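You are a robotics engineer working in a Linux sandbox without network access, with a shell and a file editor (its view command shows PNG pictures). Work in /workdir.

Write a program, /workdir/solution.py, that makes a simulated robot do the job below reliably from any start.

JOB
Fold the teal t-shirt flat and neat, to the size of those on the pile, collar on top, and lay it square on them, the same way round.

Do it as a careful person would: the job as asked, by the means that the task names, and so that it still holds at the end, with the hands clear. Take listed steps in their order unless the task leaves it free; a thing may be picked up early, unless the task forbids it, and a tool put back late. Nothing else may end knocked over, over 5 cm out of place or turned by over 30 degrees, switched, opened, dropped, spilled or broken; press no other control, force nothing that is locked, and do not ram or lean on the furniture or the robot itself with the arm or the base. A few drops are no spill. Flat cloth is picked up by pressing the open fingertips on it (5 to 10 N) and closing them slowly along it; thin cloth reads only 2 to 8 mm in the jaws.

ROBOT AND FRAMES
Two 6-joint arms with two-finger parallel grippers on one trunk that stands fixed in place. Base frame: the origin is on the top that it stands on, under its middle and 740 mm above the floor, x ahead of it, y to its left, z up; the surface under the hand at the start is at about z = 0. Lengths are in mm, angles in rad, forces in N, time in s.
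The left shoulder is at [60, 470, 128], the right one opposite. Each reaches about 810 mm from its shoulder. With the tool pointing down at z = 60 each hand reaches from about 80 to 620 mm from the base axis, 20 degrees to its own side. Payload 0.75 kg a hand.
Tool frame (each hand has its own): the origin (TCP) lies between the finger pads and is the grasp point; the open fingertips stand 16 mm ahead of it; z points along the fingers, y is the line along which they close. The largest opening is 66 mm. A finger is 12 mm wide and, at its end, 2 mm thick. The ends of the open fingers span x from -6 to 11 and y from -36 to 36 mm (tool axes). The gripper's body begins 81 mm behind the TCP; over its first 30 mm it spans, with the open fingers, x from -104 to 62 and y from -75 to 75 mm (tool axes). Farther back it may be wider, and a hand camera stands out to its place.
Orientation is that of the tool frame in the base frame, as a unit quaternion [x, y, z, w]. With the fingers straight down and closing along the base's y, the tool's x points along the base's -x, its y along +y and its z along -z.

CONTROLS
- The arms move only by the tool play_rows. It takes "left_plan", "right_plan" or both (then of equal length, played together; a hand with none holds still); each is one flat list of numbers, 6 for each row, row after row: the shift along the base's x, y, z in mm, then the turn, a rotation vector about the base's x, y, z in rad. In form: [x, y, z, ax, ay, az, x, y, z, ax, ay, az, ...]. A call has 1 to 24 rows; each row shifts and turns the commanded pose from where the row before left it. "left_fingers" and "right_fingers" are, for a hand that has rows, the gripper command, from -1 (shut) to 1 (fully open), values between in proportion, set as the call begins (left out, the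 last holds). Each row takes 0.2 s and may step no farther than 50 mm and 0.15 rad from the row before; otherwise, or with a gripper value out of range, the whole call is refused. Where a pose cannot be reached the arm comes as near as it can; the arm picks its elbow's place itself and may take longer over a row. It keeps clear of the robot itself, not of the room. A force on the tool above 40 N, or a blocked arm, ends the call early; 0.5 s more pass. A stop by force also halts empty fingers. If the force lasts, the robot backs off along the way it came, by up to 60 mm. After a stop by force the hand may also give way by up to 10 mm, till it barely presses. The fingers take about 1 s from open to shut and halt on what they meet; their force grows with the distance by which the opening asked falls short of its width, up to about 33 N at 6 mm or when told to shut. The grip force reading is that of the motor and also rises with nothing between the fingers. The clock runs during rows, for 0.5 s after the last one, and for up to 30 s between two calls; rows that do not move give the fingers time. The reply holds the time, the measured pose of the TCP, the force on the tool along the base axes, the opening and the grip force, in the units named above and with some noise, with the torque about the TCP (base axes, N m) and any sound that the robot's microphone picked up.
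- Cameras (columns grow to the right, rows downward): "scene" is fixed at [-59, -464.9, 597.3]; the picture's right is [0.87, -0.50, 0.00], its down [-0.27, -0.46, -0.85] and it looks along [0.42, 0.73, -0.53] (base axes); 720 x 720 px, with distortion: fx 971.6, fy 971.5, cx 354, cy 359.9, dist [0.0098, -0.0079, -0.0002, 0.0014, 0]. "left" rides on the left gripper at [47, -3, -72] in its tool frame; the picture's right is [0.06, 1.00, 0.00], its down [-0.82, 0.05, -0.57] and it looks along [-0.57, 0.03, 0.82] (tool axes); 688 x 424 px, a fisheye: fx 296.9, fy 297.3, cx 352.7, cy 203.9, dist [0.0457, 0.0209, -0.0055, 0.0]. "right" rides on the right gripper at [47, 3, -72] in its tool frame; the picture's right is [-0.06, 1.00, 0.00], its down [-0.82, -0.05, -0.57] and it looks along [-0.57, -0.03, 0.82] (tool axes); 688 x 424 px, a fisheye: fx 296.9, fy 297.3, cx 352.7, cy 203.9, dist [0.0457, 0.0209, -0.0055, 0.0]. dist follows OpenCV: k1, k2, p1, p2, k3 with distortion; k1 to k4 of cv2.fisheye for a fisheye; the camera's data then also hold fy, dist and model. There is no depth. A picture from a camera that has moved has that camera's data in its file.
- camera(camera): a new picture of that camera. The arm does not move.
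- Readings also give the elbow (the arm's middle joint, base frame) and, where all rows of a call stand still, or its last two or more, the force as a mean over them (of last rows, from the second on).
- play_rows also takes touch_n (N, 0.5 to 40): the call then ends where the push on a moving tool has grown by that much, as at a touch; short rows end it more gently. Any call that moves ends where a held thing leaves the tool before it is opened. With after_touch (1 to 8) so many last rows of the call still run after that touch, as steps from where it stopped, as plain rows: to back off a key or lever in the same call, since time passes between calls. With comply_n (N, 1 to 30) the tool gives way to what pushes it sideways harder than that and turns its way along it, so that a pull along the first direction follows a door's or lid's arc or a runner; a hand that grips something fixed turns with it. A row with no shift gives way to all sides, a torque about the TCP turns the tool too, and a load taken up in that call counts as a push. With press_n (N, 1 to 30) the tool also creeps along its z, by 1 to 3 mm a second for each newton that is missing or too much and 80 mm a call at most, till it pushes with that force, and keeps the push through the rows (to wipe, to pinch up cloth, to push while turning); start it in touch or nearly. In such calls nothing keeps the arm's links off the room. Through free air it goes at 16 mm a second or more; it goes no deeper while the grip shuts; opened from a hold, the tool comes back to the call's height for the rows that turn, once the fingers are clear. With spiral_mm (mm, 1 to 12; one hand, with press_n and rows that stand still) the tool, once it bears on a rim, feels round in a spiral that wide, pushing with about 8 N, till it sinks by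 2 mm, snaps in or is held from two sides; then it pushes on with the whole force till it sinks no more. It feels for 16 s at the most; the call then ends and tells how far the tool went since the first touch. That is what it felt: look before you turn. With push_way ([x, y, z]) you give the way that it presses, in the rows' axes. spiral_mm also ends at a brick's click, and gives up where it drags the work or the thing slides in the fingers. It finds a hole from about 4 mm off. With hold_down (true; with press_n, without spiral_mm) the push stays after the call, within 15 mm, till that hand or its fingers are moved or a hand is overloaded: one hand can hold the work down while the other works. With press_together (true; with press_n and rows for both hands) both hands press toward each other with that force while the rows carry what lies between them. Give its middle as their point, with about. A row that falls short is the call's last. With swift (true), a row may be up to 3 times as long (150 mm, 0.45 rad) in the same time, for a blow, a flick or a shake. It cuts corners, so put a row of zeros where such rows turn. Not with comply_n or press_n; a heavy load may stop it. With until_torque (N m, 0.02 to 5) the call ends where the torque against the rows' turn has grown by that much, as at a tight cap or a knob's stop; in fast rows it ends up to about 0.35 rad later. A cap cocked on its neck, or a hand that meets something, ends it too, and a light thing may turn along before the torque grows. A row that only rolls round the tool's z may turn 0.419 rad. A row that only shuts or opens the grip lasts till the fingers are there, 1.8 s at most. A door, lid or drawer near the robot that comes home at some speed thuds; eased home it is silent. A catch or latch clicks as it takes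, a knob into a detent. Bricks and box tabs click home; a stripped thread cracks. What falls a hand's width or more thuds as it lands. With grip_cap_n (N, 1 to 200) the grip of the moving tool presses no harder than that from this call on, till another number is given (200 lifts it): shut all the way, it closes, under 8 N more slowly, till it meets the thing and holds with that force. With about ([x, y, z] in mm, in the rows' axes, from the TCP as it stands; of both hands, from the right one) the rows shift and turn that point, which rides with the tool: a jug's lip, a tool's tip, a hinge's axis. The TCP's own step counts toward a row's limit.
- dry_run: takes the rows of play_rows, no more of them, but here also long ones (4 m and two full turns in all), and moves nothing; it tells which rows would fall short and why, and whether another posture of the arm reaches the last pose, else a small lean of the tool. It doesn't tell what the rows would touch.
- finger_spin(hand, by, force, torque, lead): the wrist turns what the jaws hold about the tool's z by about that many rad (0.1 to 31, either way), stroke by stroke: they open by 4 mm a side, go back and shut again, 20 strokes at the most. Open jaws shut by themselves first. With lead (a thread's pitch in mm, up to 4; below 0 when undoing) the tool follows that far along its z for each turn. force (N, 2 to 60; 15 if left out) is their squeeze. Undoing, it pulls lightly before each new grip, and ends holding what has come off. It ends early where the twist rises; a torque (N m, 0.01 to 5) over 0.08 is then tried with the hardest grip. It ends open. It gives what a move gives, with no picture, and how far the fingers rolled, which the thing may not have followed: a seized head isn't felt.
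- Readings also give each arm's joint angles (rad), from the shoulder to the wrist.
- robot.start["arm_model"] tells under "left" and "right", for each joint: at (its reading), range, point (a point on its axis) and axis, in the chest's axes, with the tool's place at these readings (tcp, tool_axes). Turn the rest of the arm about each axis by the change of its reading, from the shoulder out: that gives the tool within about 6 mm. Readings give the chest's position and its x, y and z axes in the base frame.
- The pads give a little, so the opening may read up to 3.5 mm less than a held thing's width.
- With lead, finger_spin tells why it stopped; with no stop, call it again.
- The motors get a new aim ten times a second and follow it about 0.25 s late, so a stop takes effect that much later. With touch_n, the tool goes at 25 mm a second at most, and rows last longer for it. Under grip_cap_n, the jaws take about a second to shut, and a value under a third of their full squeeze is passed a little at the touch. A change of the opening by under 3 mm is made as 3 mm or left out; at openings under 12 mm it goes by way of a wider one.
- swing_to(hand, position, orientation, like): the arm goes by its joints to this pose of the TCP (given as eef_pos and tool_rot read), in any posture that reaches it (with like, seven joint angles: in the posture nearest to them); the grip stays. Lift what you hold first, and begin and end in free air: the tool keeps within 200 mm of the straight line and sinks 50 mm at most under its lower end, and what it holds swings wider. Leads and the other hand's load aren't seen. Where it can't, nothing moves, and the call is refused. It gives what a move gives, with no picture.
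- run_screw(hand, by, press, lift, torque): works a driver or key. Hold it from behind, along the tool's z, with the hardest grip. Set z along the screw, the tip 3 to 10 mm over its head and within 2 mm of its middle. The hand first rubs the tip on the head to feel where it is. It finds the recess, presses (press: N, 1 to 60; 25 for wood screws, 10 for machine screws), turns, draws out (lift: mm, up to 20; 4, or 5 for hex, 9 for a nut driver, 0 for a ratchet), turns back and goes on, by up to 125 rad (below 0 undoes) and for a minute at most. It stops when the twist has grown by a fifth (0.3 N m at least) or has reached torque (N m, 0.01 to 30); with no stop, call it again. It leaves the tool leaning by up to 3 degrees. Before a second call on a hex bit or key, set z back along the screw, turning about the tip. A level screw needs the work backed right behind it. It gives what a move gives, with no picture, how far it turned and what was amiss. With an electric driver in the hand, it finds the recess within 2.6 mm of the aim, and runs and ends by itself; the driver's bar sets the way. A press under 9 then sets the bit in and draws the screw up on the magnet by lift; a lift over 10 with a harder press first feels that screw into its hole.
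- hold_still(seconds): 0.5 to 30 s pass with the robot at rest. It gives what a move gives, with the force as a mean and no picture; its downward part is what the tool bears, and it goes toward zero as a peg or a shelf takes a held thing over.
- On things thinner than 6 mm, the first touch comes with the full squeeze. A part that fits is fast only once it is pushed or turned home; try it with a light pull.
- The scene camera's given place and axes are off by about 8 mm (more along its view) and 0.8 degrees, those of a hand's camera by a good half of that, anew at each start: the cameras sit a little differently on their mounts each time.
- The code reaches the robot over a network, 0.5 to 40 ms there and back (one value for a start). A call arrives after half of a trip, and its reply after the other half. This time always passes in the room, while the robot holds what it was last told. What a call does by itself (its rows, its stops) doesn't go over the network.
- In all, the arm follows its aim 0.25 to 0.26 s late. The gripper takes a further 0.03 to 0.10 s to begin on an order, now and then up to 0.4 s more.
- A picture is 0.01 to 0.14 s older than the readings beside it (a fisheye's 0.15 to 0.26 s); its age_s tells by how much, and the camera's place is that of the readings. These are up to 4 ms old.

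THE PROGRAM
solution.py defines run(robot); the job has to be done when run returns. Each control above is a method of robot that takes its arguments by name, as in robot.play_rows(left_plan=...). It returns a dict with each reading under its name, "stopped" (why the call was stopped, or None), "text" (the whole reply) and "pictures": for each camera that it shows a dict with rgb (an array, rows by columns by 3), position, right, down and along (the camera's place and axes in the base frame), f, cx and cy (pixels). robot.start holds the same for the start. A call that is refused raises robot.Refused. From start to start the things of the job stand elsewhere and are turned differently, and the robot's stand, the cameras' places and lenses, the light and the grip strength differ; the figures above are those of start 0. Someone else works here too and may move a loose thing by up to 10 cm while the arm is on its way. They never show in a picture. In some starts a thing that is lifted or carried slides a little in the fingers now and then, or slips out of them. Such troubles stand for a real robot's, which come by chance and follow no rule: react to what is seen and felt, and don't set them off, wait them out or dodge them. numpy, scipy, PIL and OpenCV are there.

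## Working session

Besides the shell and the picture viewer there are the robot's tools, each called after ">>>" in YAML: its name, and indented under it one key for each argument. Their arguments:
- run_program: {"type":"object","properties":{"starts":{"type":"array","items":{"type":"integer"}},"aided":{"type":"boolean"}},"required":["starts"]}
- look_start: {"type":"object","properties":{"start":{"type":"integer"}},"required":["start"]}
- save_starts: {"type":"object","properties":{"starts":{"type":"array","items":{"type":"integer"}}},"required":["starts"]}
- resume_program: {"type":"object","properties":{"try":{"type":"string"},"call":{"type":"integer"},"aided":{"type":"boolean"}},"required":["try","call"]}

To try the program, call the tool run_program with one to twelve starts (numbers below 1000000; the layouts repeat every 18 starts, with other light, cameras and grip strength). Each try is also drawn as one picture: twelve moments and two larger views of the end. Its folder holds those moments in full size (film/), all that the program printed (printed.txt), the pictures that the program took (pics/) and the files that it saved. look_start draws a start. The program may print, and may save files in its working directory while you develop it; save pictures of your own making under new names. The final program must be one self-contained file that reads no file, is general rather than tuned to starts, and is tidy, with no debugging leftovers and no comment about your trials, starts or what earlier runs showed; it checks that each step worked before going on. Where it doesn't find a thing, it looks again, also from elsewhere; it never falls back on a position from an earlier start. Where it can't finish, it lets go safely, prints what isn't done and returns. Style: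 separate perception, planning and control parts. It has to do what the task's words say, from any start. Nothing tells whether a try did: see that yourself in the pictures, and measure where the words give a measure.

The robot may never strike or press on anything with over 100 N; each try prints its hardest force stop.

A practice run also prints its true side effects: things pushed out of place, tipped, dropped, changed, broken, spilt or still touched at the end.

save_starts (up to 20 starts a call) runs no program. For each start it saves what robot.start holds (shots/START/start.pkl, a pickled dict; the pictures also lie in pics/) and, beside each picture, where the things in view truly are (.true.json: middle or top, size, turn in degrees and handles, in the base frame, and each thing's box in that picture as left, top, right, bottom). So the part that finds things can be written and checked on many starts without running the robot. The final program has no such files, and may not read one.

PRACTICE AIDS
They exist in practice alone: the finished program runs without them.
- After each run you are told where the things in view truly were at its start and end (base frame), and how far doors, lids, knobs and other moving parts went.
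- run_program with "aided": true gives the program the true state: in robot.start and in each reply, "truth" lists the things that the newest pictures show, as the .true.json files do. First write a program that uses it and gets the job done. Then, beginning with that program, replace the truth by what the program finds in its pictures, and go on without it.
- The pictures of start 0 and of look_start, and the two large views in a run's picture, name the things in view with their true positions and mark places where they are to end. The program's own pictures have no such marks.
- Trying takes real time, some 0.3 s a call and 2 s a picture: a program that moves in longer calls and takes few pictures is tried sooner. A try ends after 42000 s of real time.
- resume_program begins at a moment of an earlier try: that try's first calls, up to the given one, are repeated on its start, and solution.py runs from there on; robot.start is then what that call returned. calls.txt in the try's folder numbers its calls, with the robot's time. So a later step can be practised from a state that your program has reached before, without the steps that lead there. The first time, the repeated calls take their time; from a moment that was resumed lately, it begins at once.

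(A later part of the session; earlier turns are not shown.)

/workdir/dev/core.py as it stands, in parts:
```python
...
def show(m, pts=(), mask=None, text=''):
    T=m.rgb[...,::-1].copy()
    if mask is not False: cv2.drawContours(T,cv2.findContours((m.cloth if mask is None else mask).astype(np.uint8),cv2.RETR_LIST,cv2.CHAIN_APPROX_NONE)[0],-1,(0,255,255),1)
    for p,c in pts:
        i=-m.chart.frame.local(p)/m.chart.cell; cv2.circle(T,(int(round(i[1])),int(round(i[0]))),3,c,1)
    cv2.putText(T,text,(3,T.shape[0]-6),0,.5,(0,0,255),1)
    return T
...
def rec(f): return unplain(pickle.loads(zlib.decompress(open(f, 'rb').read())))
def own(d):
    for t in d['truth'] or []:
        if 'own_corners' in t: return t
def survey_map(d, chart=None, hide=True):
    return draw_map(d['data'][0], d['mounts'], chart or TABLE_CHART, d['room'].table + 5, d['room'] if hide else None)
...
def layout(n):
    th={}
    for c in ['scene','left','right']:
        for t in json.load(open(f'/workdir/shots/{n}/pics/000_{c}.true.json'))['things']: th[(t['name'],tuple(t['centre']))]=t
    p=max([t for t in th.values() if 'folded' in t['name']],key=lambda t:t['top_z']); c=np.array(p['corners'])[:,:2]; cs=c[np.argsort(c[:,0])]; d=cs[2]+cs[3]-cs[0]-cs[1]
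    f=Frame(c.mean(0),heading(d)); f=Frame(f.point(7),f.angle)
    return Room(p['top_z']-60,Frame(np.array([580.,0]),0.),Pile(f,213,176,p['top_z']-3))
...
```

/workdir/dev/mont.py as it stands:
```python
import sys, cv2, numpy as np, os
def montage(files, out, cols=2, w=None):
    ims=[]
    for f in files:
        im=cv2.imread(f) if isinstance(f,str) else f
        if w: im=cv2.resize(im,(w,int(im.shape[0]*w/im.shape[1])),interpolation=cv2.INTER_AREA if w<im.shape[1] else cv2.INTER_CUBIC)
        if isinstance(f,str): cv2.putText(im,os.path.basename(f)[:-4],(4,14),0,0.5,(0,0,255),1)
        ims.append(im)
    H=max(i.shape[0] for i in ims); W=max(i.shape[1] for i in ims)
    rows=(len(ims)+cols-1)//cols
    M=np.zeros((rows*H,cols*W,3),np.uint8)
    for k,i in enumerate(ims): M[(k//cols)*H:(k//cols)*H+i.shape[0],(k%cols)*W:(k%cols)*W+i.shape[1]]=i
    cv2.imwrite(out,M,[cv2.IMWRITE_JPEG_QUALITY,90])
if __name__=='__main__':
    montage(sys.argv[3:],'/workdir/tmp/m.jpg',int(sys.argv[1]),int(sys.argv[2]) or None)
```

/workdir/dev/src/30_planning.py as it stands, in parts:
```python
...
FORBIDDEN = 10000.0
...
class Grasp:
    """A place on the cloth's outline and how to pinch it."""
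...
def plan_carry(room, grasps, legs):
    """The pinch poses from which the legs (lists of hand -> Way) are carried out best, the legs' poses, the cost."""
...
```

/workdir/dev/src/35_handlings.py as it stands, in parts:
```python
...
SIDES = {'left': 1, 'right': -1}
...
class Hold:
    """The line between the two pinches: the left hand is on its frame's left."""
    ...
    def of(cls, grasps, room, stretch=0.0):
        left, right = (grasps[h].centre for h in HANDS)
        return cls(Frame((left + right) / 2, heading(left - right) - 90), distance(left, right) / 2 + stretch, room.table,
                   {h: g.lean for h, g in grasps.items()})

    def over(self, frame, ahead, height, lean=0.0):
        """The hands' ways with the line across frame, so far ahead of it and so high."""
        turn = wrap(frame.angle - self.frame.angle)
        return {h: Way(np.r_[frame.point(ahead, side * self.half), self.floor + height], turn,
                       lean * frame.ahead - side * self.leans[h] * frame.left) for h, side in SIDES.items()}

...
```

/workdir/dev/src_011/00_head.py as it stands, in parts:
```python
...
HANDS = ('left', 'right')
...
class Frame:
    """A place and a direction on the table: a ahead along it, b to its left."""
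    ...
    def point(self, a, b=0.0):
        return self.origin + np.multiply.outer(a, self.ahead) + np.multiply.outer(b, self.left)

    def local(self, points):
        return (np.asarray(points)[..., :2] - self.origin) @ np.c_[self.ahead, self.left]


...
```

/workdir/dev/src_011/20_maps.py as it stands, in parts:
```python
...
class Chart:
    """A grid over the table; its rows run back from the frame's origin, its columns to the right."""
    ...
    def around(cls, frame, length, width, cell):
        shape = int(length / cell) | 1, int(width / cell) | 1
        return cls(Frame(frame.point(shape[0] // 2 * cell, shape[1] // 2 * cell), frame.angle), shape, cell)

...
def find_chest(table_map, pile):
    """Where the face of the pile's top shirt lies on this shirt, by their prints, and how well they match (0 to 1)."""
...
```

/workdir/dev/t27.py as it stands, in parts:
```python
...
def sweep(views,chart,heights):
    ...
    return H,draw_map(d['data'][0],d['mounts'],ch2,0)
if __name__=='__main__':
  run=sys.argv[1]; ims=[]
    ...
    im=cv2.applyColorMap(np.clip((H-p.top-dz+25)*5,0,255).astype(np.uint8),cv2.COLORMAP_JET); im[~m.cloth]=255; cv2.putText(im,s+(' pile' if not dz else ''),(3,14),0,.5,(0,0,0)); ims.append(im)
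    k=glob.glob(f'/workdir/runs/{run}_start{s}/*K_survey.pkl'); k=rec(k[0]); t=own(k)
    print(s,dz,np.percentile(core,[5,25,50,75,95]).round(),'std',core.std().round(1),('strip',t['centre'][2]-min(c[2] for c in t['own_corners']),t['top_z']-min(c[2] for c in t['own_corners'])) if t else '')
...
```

View /workdir/tmp/m.jpg

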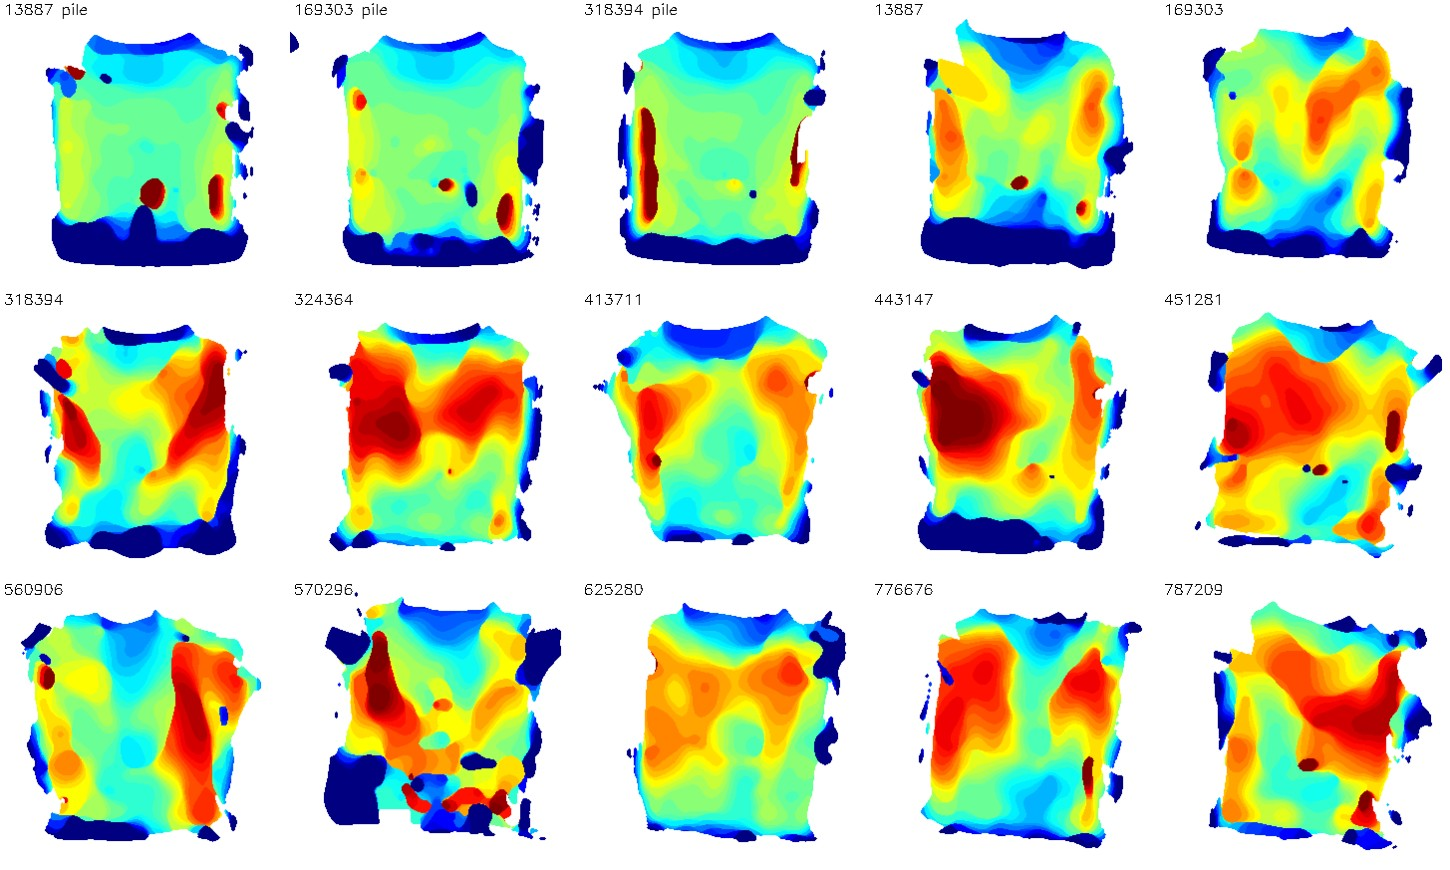

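```bash
cd /workdir/dev; cat > t28.py <<'E'
exec(open('/workdir/dev/core.py').read())
run=sys.argv[1]; ims=[]
for s in sys.argv[2:]:
    for pat in ('J_survey','K_survey'):
        d=rec(glob.glob(f'/workdir/runs/{run}_start{s}/*{pat}.pkl')[0]); ch,_=find_chest(survey_map(d),d['room'].pile); t=own(d)
        m=survey_map(d,Chart.around(Frame(ch.point(-10),ch.angle),300,520 if pat[0]=='J' else 260,1.0),False)
        ims.append(show(m,[(np.array(c[:2]),(0,0,255)) for c in t['own_corners']] if t else [],False,s))
        if t: print(s,pat[0],[np.r_[ch.local(c),c[2]-d['room'].table].round().astype(int).tolist() for c in t['own_corners']],end=' ')
    ims[-2:]=[np.hstack(ims[-2:])]
    d=rec(glob.glob(f'/workdir/runs/{run}_start{s}/*Z_pile.pkl')[0]); t=own(d); p=d['room'].pile
    if t: print('Z',[np.r_[p.frame.local(c),c[2]-p.top].round().astype(int).tolist() for c in t['own_corners'][2:]])
montage(ims,'/workdir/tmp/m.jpg',2,782)
E
python3 t28.py 012 13887 318394 324364 413711 443147 451281 625280 787209
```

```text
13887 J [[-312, 147, 8], [-307, -140, 1], [-5, -161, 1], [0, 165, 1]] 13887 K [[-320, 19, 1], [-310, -24, 1], [6, 31, 6], [-25, -80, 1]] Z [[35, 29, 18], [20, -48, 13]]
318394 J [[-258, 129, 5], [-319, -114, 10], [-19, -214, 6], [-12, 159, 1]] 318394 K [[-309, 8, 5], [-323, -37, 10], [-6, 48, 12], [-10, -65, 6]] Z [[10, 46, 17], [10, -48, 22]]
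324364 J [[-317, 156, 8], [-316, -135, 5], [-22, -197, 0], [-11, 183, 0]] 324364 K [[-321, 41, 0], [-315, -36, 0], [-9, 30, 4], [-6, -55, 2]] Z [[17, 23, 20], [28, 18, 13]]
413711 J [[-313, 163, 9], [-317, -135, 11], [-11, -157, 6], [-12, 163, 2]] 413711 K [[-318, 22, 3], [-316, -24, 10], [9, 48, 20], [-8, -41, 3]] Z [[58, 21, 19], [43, -8, 12]]
443147 J [[-315, 170, 15], [-317, -122, 3], [-33, -177, 0], [-17, 182, 0]] 443147 K [[-307, 23, 0], [-312, -1, 3], [15, 61, 8], [-10, -45, -1]] Z [[27, 45, 39], [37, -8, 15]]
451281 J [[-311, 158, 13], [-316, -125, 8], [-38, -179, 4], [-15, 168, 1]] 451281 K [[-314, 31, 0], [-313, -21, 7], [-2, 51, 5], [-24, -63, 1]] Z [[35, 14, 32], [7, -44, 14]]
625280 J [[-310, 155, 11], [-317, -141, 4], [4, -167, 3], [-6, 155, 1]] 625280 K [[-315, 11, 1], [-311, -21, 1], [21, 27, 13], [-21, -70, 0]] Z [[48, 11, 32], [39, -40, 27]]
787209 J [[-303, 155, 2], [-322, -123, 2], [-28, -195, -2], [6, 241, 7]] 787209 K [[-312, -6, 3], [-321, -34, 0], [-5, 11, 2], [-23, -65, -2]] Z [[19, -12, 28], [3, -35, 11]]
```

View /workdir/tmp/m.jpg

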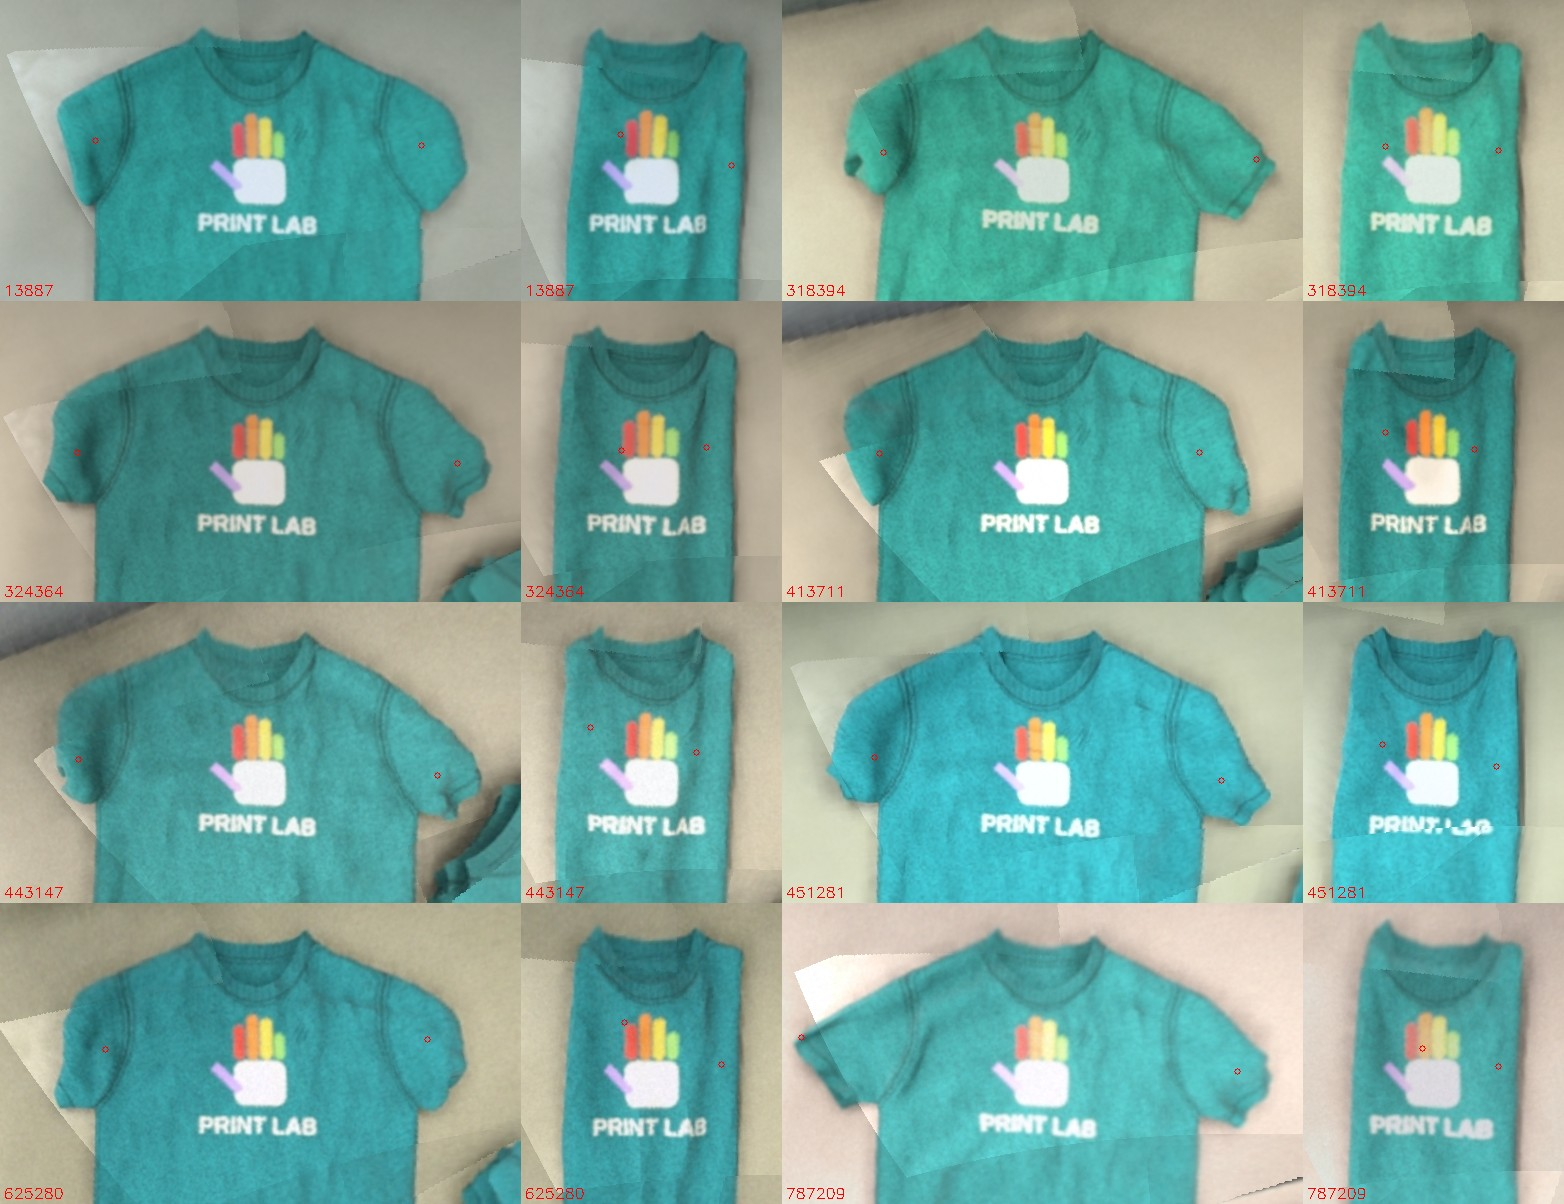

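```bash
cd /workdir/dev
cat > t29.py <<'E'
exec(open('/workdir/dev/t27.py').read().split("if __name")[0])
run=sys.argv[1]; ims=[]
for s in sys.argv[2:]:
    d=rec(glob.glob(f'/workdir/runs/{run}_start{s}/*K_survey.pkl')[0]); f,_=find_chest(survey_map(d),d['room'].pile)
    views=d['data'][0]+[rec(g)['data'][0] for g in sorted(glob.glob(f'/workdir/runs/{run}_start{s}/*K_aim.pkl'))][:0]
    ch=Chart.around(Frame(f.point(-105),f.angle),470,230,1.0); z=d['room'].table
    H=ndimage.median_filter(sweep(views,ch,np.arange(z-5,z+40,1.5)),11); m=survey_map(d,ch)
    im=cv2.applyColorMap(np.clip((H-z+12)*5,0,255).astype(np.uint8),cv2.COLORMAP_JET); im[~m.cloth]=255; cv2.putText(im,s,(3,14),0,.5,(0,0,0)); ims.append(im)
    print(s,np.percentile((H-z)[40:230,45:185],[5,25,50,75,95]).round())
montage(ims,'/workdir/tmp/m.jpg',6,231)
E
python3 t29.py 012 13887 318394 324364 413711 443147 451281
```

```text
13887 [ 6. 11. 16. 21. 24.]
318394 [12. 19. 23. 26. 28.]
324364 [ 8. 14. 19. 23. 28.]
413711 [ 5. 13. 17. 22. 25.]
443147 [ 3. 11. 18. 21. 25.]
451281 [10. 16. 19. 24. 28.]
```

View /workdir/tmp/m.jpg

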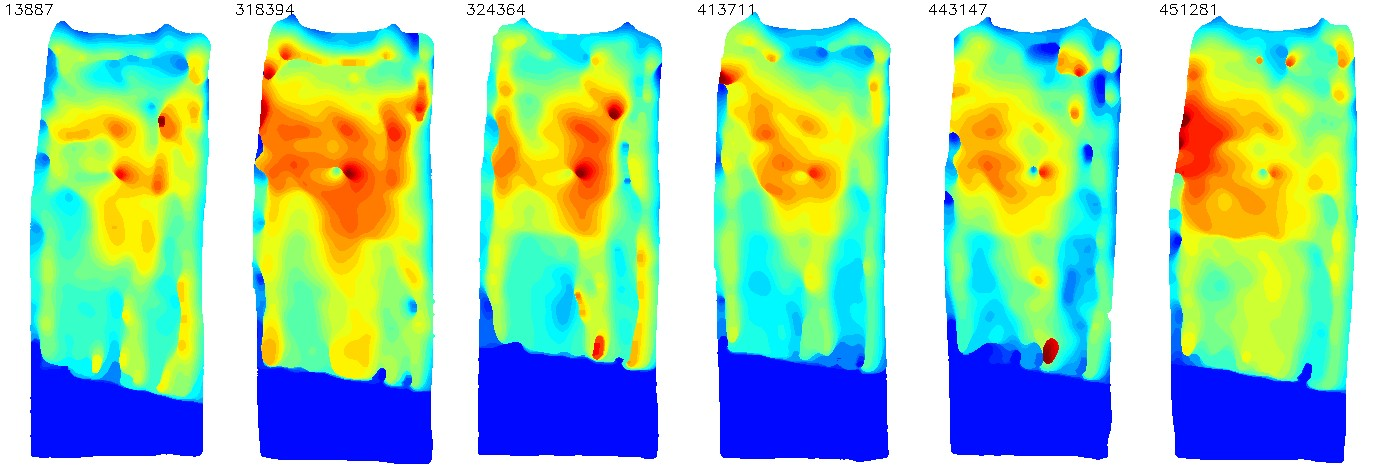

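```bash
cd /workdir/dev && cat > t30.py <<'E'
exec(open('/workdir/dev/core.py').read())
for n in range(18):
    room=layout(n); pile=room.pile; out=[]
    for rear in HANDS:
        s=SIDES[rear]
        chest=Frame(np.array([400.,60]),-10.)
        ends={h:chest.point(-105 if h==rear else 92,82) for h in HANDS}
        grasps={h:Grasp(ends[h],chest.ahead*(-1 if h==rear else 1),chest.angle+90,50,15,'edge') for h in HANDS}
        hold=replace(Hold.of(grasps,room,3),floor=pile.top)
        place=Frame(pile.frame.point(-7),pile.frame.angle+90*s)
        row=[]
        for st in [(100,362),(15,251),(-65,180),(-40,170),(0,97,-15),(83,16,-30)]:
            w=hold.over(place,s*st[0],st[1],s*(st[2] if len(st)>2 else 0))
            pinch,path,cost=plan_carry(room,grasps,[[w]]); p=path[0][0]
            row.append(('X' if cost>FORBIDDEN else ' ')+'%3d'%np.linalg.norm(p['left'].tilt-w['left'].tilt)+'/%2d'%np.linalg.norm(p['right'].tilt-w['right'].tilt))
        out.append(' '.join(row))
    print('%2d'%n,pile.frame.origin.round(),'%3d'%pile.frame.angle,'Lrear',out[0],'| Rrear',out[1])
E
python3 t30.py
```

```text
 0 [ 132. -231.]  20 Lrear X 71/17 X 73/ 0 X 80/ 8 X 72/ 0 X 43/16 X 17/ 0 | Rrear X 58/17 X 57/17 X 68/58 X 58/64 X 25/24 X  0/17
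 1 [ 152. -181.]   4 Lrear X 53/25 X 48/ 0 X 56/ 0 X 48/ 0 X 53/ 0 X 25/ 0 | Rrear X 50/28 X 48/ 8 X 60/35 X 50/22 X 22/25 X  0/46
 2 [ 114. -208.]  21 Lrear X 73/25 X 65/ 0 X 72/ 8 X 64/ 0 X 56/ 0 X 16/ 0 | Rrear X 48/17 X 48/11 X 58/48 X 50/33 X 17/16 X  0/17
 3 [ 148. -255.] -24 Lrear X 56/17 X 56/ 8 X 65/22 X 56/17 X 24/ 0 X 16/ 0 | Rrear X 78/22 X 80/11 X 80/35 X 80/28 X 73/24 X 17/28
 4 [ 177. -225.]  15 Lrear X 64/22 X 64/ 0 X 72/ 0 X 72/ 0 X 40/ 8 X 40/ 0 | Rrear X 62/22 X 58/11 X 80/32 X 64/46 X 28/16 X  0/17
 5 [ 209. -161.]  36 Lrear X 64/32 X 56/ 0 X 68/ 0 X 60/ 0 X 32/ 8 X 17/11 | Rrear X 43/22 X 40/17 X 46/40 X 40/28 X  7/16 X  0/11
 6 [  97. -167.]   6 Lrear X 73/25 X 62/ 0 X 75/ 8 X 64/ 0 X 33/ 0 X 28/ 0 | Rrear X 51/28 X 43/16 X 57/25 X 48/11 X 17/17 X  0/46
 7 [ 197. -240.]   9 Lrear X 64/25 X 64/ 0 X 80/ 0 X 73/ 0 X 40/ 0 X  0/11 | Rrear X 64/22 X 68/32 X 78/50 X 80/40 X 35/17 X  0/17
 8 [ 128. -187.]   7 Lrear X 62/24 X 50/ 0 X 64/ 0 X 68/ 0 X 46/ 0 X 58/ 0 | Rrear X 48/16 X 48/ 8 X 58/35 X 50/22 X 17/17 X  0/35
 9 [  80. -235.] -18 Lrear X 67/17 X 60/ 8 X 75/40 X 71/32 X 45/ 0 X 43/ 0 | Rrear X 68/28 X 71/16 X 80/25 X 73/17 X 43/25 X  0/40
10 [ 137. -217.]  23 Lrear X 68/25 X 64/ 0 X 72/ 0 X 73/ 0 X 67/ 0 X 24/ 0 | Rrear X 50/22 X 50/17 X 64/35 X 53/46 X 22/16 X  0/17
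11 [  97. -193.]  -9 Lrear X 62/17 X 67/ 0 X 71/25 X 64/17 X 40/ 0 X 53/ 0 | Rrear X 57/28 X 57/24 X 65/25 X 58/17 X 25/17 X  0/51
12 [ 125. -210.] -20 Lrear X 50/17 X 50/ 0 X 75/24 X 68/16 X 53/ 0 X 11/17 | Rrear X 68/22 X 65/16 X 75/25 X 68/17 X 35/25 X  0/28
13 [ 129. -244.] -13 Lrear X 58/17 X 58/ 0 X 73/25 X 65/17 X 57/ 0 X  0/17 | Rrear X 68/22 X 73/11 X 80/35 X 75/28 X 43/25 X  8/33
14 [ 180. -225.]   9 Lrear X 64/25 X 64/ 0 X 72/ 0 X 64/ 0 X 32/17 X 48/ 0 | Rrear X 62/22 X 58/11 X 80/35 X 65/40 X 32/ 8 X  0/22
15 [  89. -225.] -21 Lrear X 57/17 X 79/ 8 X 68/28 X 64/24 X 46/ 0 X  0/16 | Rrear X 65/35 X 65/16 X 80/25 X 75/17 X 43/25 X  0/40
16 [ 148. -262.]  -9 Lrear X 64/17 X 64/ 0 X 72/17 X 73/11 X 32/ 0 X  0/17 | Rrear X 75/22 X 78/17 X 80/56 X 80/33 X 50/16 X  8/22
17 [ 186. -161.]  17 Lrear X 53/32 X 48/ 0 X 56/ 0 X 48/ 0 X 24/ 8 X 25/ 8 | Rrear X 46/22 X 43/ 8 X 53/33 X 46/28 X 16/11 X  0/35
```

```bash
cd /workdir/dev; cat build.sh; wc -l src/*.py debug.py e12.py; cat src/00_head.py src/05_arm.py
```

```text
#!/bin/bash
cd /workdir/dev; cat src/[0-4]*.py debug.py "$@" > ../solution.py
   89 src/00_head.py
   46 src/05_arm.py
  151 src/10_cameras.py
  249 src/20_maps.py
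  214 src/30_planning.py
  170 src/35_handlings.py
   77 src/40_control.py
  132 src/45_skills.py
   75 debug.py
   44 e12.py
 1247 total
"""Fold the crumpled t-shirt like those on the pile and lay it on them.

Lengths are in mm, angles in degrees, all in the base frame unless said otherwise.
"""
import itertools
import math
from dataclasses import dataclass, field, replace

import cv2
import numpy as np
from scipy import ndimage
from scipy.optimize import least_squares
from scipy.spatial.transform import Rotation as Rot

HANDS = ('left', 'right')
TIP = 16.0  # the fingertips stand this far ahead of the TCP
UP = np.array([0.0, 0.0, 1.0])


class Trouble(Exception):
    """A step did not work out; the job goes on from a new look."""


def unit(v):
    return np.asarray(v, float) / (np.linalg.norm(v, axis=-1, keepdims=True) + 1e-9)


def dot(a, b):
    return (a * b).sum(-1)


def heading(v):
    return math.degrees(math.atan2(v[1], v[0]))


def towards(angle):
    return np.array([math.cos(math.radians(angle)), math.sin(math.radians(angle))])


def left_of(v):
    return np.array([-v[1], v[0]])


def wrap(angle):
    return (angle + 180) % 360 - 180


def distance(a, b):
    return float(np.linalg.norm(np.subtract(a, b)))


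@dataclass
class Frame:
    """A place and a direction on the table: a ahead along it, b to its left."""
    origin: np.ndarray
    angle: float

    @property
    def ahead(self):
        return towards(self.angle)

    @property
    def left(self):
        return left_of(self.ahead)

    def point(self, a, b=0.0):
        return self.origin + np.multiply.outer(a, self.ahead) + np.multiply.outer(b, self.left)

    def local(self, points):
        return (np.asarray(points)[..., :2] - self.origin) @ np.c_[self.ahead, self.left]


@dataclass
class Pile:
    """The top shirt of the pile; its frame lies in its middle and points to the collar."""
    frame: Frame
    length: float
    width: float
    top: float
    look: np.ndarray = None


@dataclass
class Room:
    """What is known of the surroundings; the wall's frame lies at its foot and points into it."""
    table: float = 0.0
    wall: Frame = field(default_factory=lambda: Frame(np.array([530.0, 0.0]), 0.0))
    pile: Pile = None



# ---------------------------------------------------------------- the arms' geometry

SHOULDER = {'left': np.array([60.0, 470.0, 128.0]), 'right': np.array([60.0, -470.0, 128.0])}
UPPER_ARM, FOREARM, WRIST = 305.9, 300.0, 199.8
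SOFTNESS = np.radians([0.35, 0.23]) / 1000  # of shoulder and elbow, in rad per N mm
FRICTION = np.array([1700.0, 850.0])  # N mm
HAND_WEIGHT = 7.0  # N


def arm_links(hand, tcp, fingers):
    """Elbow, wrist and the elbow's axis, for TCP places and directions of the fingers."""
    wrist = tcp - WRIST * fingers
    reach = wrist - SHOULDER[hand]
    span = np.clip(np.linalg.norm(reach, axis=-1, keepdims=True), 50, UPPER_ARM + FOREARM - 0.01)
    along = (UPPER_ARM ** 2 - FOREARM ** 2 + span ** 2) / (2 * span)
    hinge = unit(np.cross(UP, reach))
    elbow = SHOULDER[hand] + along * unit(reach) + np.sqrt(UPPER_ARM ** 2 - along ** 2) * np.cross(unit(reach), hinge)
    return elbow, wrist, hinge


def turn_joints(hand, tcp, tool, angles):
    """Where the tool gets to when the six joints turn on by these angles."""
    fingers = tool.apply(UP)
    elbow, wrist, hinge = arm_links(hand, tcp, fingers)
    forearm = unit(wrist - elbow)
    joints = [(SHOULDER[hand], UP), (SHOULDER[hand], hinge), (elbow, hinge),
              (wrist, forearm), (wrist, unit(np.cross(forearm, fingers))), (wrist, fingers)]
    for (point, axis), angle in zip(joints[::-1], angles[::-1]):
        turn = Rot.from_rotvec(axis * angle, degrees=True)
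        tcp, tool = point + turn.apply(tcp - point), turn * tool
    return tcp, tool


def trailing(hand, tcp, fingers, force):
    """How far the tool will lie off its command along a track; force is the reading where the track begins."""
    elbow, wrist, hinge = arm_links(hand, tcp, fingers)
    joints = np.stack([np.broadcast_to(SHOULDER[hand], elbow.shape), elbow], 1)
    wrist_levers, tcp_levers = (np.cross(hinge[:, None], p[:, None] - joints) for p in (wrist, tcp))
    upper, fore = unit(elbow - SHOULDER[hand]), unit(wrist - elbow)
    angles = np.c_[np.arctan2(dot(upper, np.cross(hinge, UP)), upper[:, 2]), np.arccos(dot(upper, fore))]
    torques = [wrist_levers[0] @ force]
    for turn in np.diff(angles, axis=0):
        torques.append(np.clip(torques[-1] - turn / SOFTNESS, -FRICTION, FRICTION))
    return np.einsum('nj,nji->ni', SOFTNESS * (torques - HAND_WEIGHT * wrist_levers[..., 2]), tcp_levers)
```

```bash
cd /workdir/dev; cat src/10_cameras.py
```

```text
# ---------------------------------------------------------------- perception: cameras

FINGER_CORNERS = np.array([[6.0, -33.5, TIP], [6.0, 33.5, TIP]])  # of the open fingers, in tool axes
LENS_RADIUS = 330.0  # px
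CLOTH = 0.17  # the shirt's teal lies about 0.4 above the table's


@dataclass
class View:
    """A hand camera's picture, with the camera's pose and the tool's."""
    hand: str
    rgb: np.ndarray
    position: np.ndarray
    axes: np.ndarray
    lens: dict
    tcp: np.ndarray
    tool: Rot
    clear: np.ndarray = None

    @classmethod
    def of(cls, hand, picture, tcp, tool):
        lens = {k: picture[k] for k in ('f', 'fy', 'cx', 'cy', 'dist')}
        axes = np.array([picture[k] for k in ('right', 'down', 'along')])
        return cls(hand, picture['rgb'], np.array(picture['position']), axes, lens, tcp, tool)

    def pixels(self, points):
        x, y, z = np.moveaxis((points - self.position) @ self.axes.T, -1, 0)
        out = np.hypot(x, y) + 1e-9
        angle = np.minimum(np.arctan2(out, z), 1.4)
        scale = angle * np.polyval(np.r_[self.lens['dist'][::-1], 1], angle ** 2) / out
        return np.stack([self.lens['f'] * x * scale + self.lens['cx'], self.lens['fy'] * y * scale + self.lens['cy']], -1)

    def sample(self, image, points):
        uv = self.pixels(points).astype(np.float32)
        return cv2.remap(image, uv[..., 0], uv[..., 1], cv2.INTER_LINEAR)


@dataclass
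class Mount:
    """What is learnt about a hand's camera and the arm that carries it."""
    clear: np.ndarray  # the pixels that the fingers leave free
    tint: float  # the table's tealness
    shift: np.ndarray  # of the camera, in tool axes
    turn: np.ndarray = field(default_factory=lambda: np.zeros(3))  # of the camera, in tool axes
    offsets: np.ndarray = field(default_factory=lambda: np.zeros(6))  # of the joints from their readings

    def corrected(self, view):
        tcp, tool = turn_joints(view.hand, view.tcp, view.tool, self.offsets)
        to_tool = view.tool.inv()
        return replace(view, position=tcp + tool.apply(to_tool.apply(view.position - view.tcp) + self.shift),
                       axes=(tool * Rot.from_rotvec(self.turn, degrees=True) * to_tool).apply(view.axes),
                       tcp=tcp, tool=tool, clear=self.clear)


def tealness(rgb):
    red, green = rgb[..., 0].astype(np.float32), rgb[..., 1].astype(np.float32)
    return (green - red) / (green + red + 15)


def find_mount(views):
    """Measures the mount by the fingertips: they are what stays dark in all views of one camera."""
    first = views[0]
    greens = [cv2.GaussianBlur(v.rgb[..., 1].astype(np.float32), (0, 0), 0.7) for v in views]
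    light = np.max([g / np.median(g[20:260, 270:440]) for g in greens], 0)
    corners = first.tcp + first.tool.apply(FINGER_CORNERS)
    row, col = np.indices(light.shape)
    clear = (np.hypot(col - first.lens['cx'], row - first.lens['cy']) < LENS_RADIUS).astype(np.uint8)
    seen = []
    for (u, v), outward in zip(first.pixels(corners), (-1, 1)):
        near = np.hypot(col - u - 10 * outward, row - v - 10) < 48
        level = np.mean(np.percentile(light[near], [12, 60]))
        labels, _ = ndimage.label(ndimage.binary_opening(near & (light < level), iterations=1))
        finger = labels == 1 + np.argmax(np.bincount(labels.ravel())[1:])
        reach = np.where(finger, -row - 0.7 * outward * col, -np.inf)
        corner = np.array(np.unravel_index(reach.argmax(), reach.shape)[::-1], float)
        seen.append(corner)
        outline = np.array([[-5, -6], [-10, 28], [38, 300], [400, 300], [400, 48], [145, 46]]) * [outward, 1] + corner
        cv2.fillPoly(clear, [outline.astype(np.int32)], 0)

    def misses(shift):
        return np.r_[(first.pixels(corners - first.tool.apply(shift)) - seen).ravel(), shift / 4]

    table = np.concatenate([tealness(v.rgb)[20:260, 270:440].ravel() for v in views])
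    return Mount(clear, float(np.median(table[table < 0.12])), least_squares(misses, np.zeros(3)).x)


def landmarks(view, height=30.0):
    """Small features of a view, as their rough places and their descriptors."""
    chart = Chart.around(Frame(np.array([250.0, 0.0]), 0.0), 720, 1000, 1.0)
    points = chart.points(height)
    grey = view.sample(cv2.cvtColor(view.rgb, cv2.COLOR_RGB2GRAY), points)
    usable = cv2.erode(view.sample(view.clear, points), np.ones((9, 9)))
    sift = cv2.SIFT_create(contrastThreshold=0.008)
    spots = list({(round(k.pt[0]), round(k.pt[1])): k for k in sift.detect(grey, usable)}.values())
    for spot in spots:
        spot.angle = 0
    spots, descriptors = sift.compute(grey, spots)
    places = chart.place(np.array([k.pt[::-1] for k in spots]).reshape(-1, 2))
    return np.c_[places, np.full(len(places), height)], descriptors


def match_landmarks(views):
    """Pairs of rays (in their cameras' axes) that show the same feature, with the numbers of their views."""
    found = [landmarks(v) for v in views]
    rays = [unit(places - v.position) @ v.axes.T for v, (places, _) in zip(views, found)]
    pairs = []
    for (i, (places_i, looks_i)), (j, (places_j, looks_j)) in itertools.combinations(enumerate(found), 2):
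        if distance(views[i].position, views[j].position) < 50 or min(len(places_i), len(places_j)) < 2:
            continue
        for best, second in cv2.BFMatcher().knnMatch(looks_i, looks_j, k=2):
            if best.distance < 0.7 * second.distance and distance(places_i[best.queryIdx], places_j[best.trainIdx]) < 110:
                pairs.append((i, j, rays[i][best.queryIdx], rays[j][best.trainIdx]))
    if len(pairs) < 40:
        raise Trouble('the views have too little in common')
    return [np.array(column) for column in zip(*pairs)]


def cross_rays(views, pairs):
    """By how many pixels each pair of rays misses, and where they come closest."""
    first, second, rays_a, rays_b = pairs
    eyes, axes = np.array([v.position for v in views]), np.array([v.axes for v in views])
    a, b = np.einsum('ni,nij->nj', rays_a, axes[first]), np.einsum('ni,nij->nj', rays_b, axes[second])
    base = eyes[second] - eyes[first]
    miss = 150 * (dot(unit(np.cross(a, base)), b) - dot(unit(np.cross(b, base)), a))
    cos = dot(a, b)
    depth = (dot(base, a) - cos * dot(base, b)) / (1 - cos ** 2 + 1e-9)
    return miss, eyes[first] + a * depth[:, None]


def adjust_mounts(views, mounts):
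    """The mounts with which the views agree best, and the places of the features in them."""
    pairs = match_landmarks([mounts[v.hand].corrected(v) for v in views])
    likely = np.array([0.5, 0.5, 0.5, 1.0, 0.5, 0.5, 2.5, 2.5, 2.5])

    def adjusted(x):
        return {h: replace(mounts[h], turn=e[:3], offsets=e[3:]) for h, e in zip(HANDS, x.reshape(2, -1) * likely)}

    def crossed(x):
        trial = adjusted(x)
        return cross_rays([trial[v.hand].corrected(v) for v in views], pairs)

    def residuals(x, scale):
        miss = crossed(x)[0]
        return np.r_[np.sign(miss) * np.sqrt(np.log1p((miss / scale) ** 2)), x]

    x = np.zeros(2 * len(likely))
    for scale in (10, 4, 2, 1):
        x = least_squares(residuals, x, args=(scale,), max_nfev=8).x
    miss, places = crossed(x)
    return adjusted(x), places[abs(miss) < 1]
```

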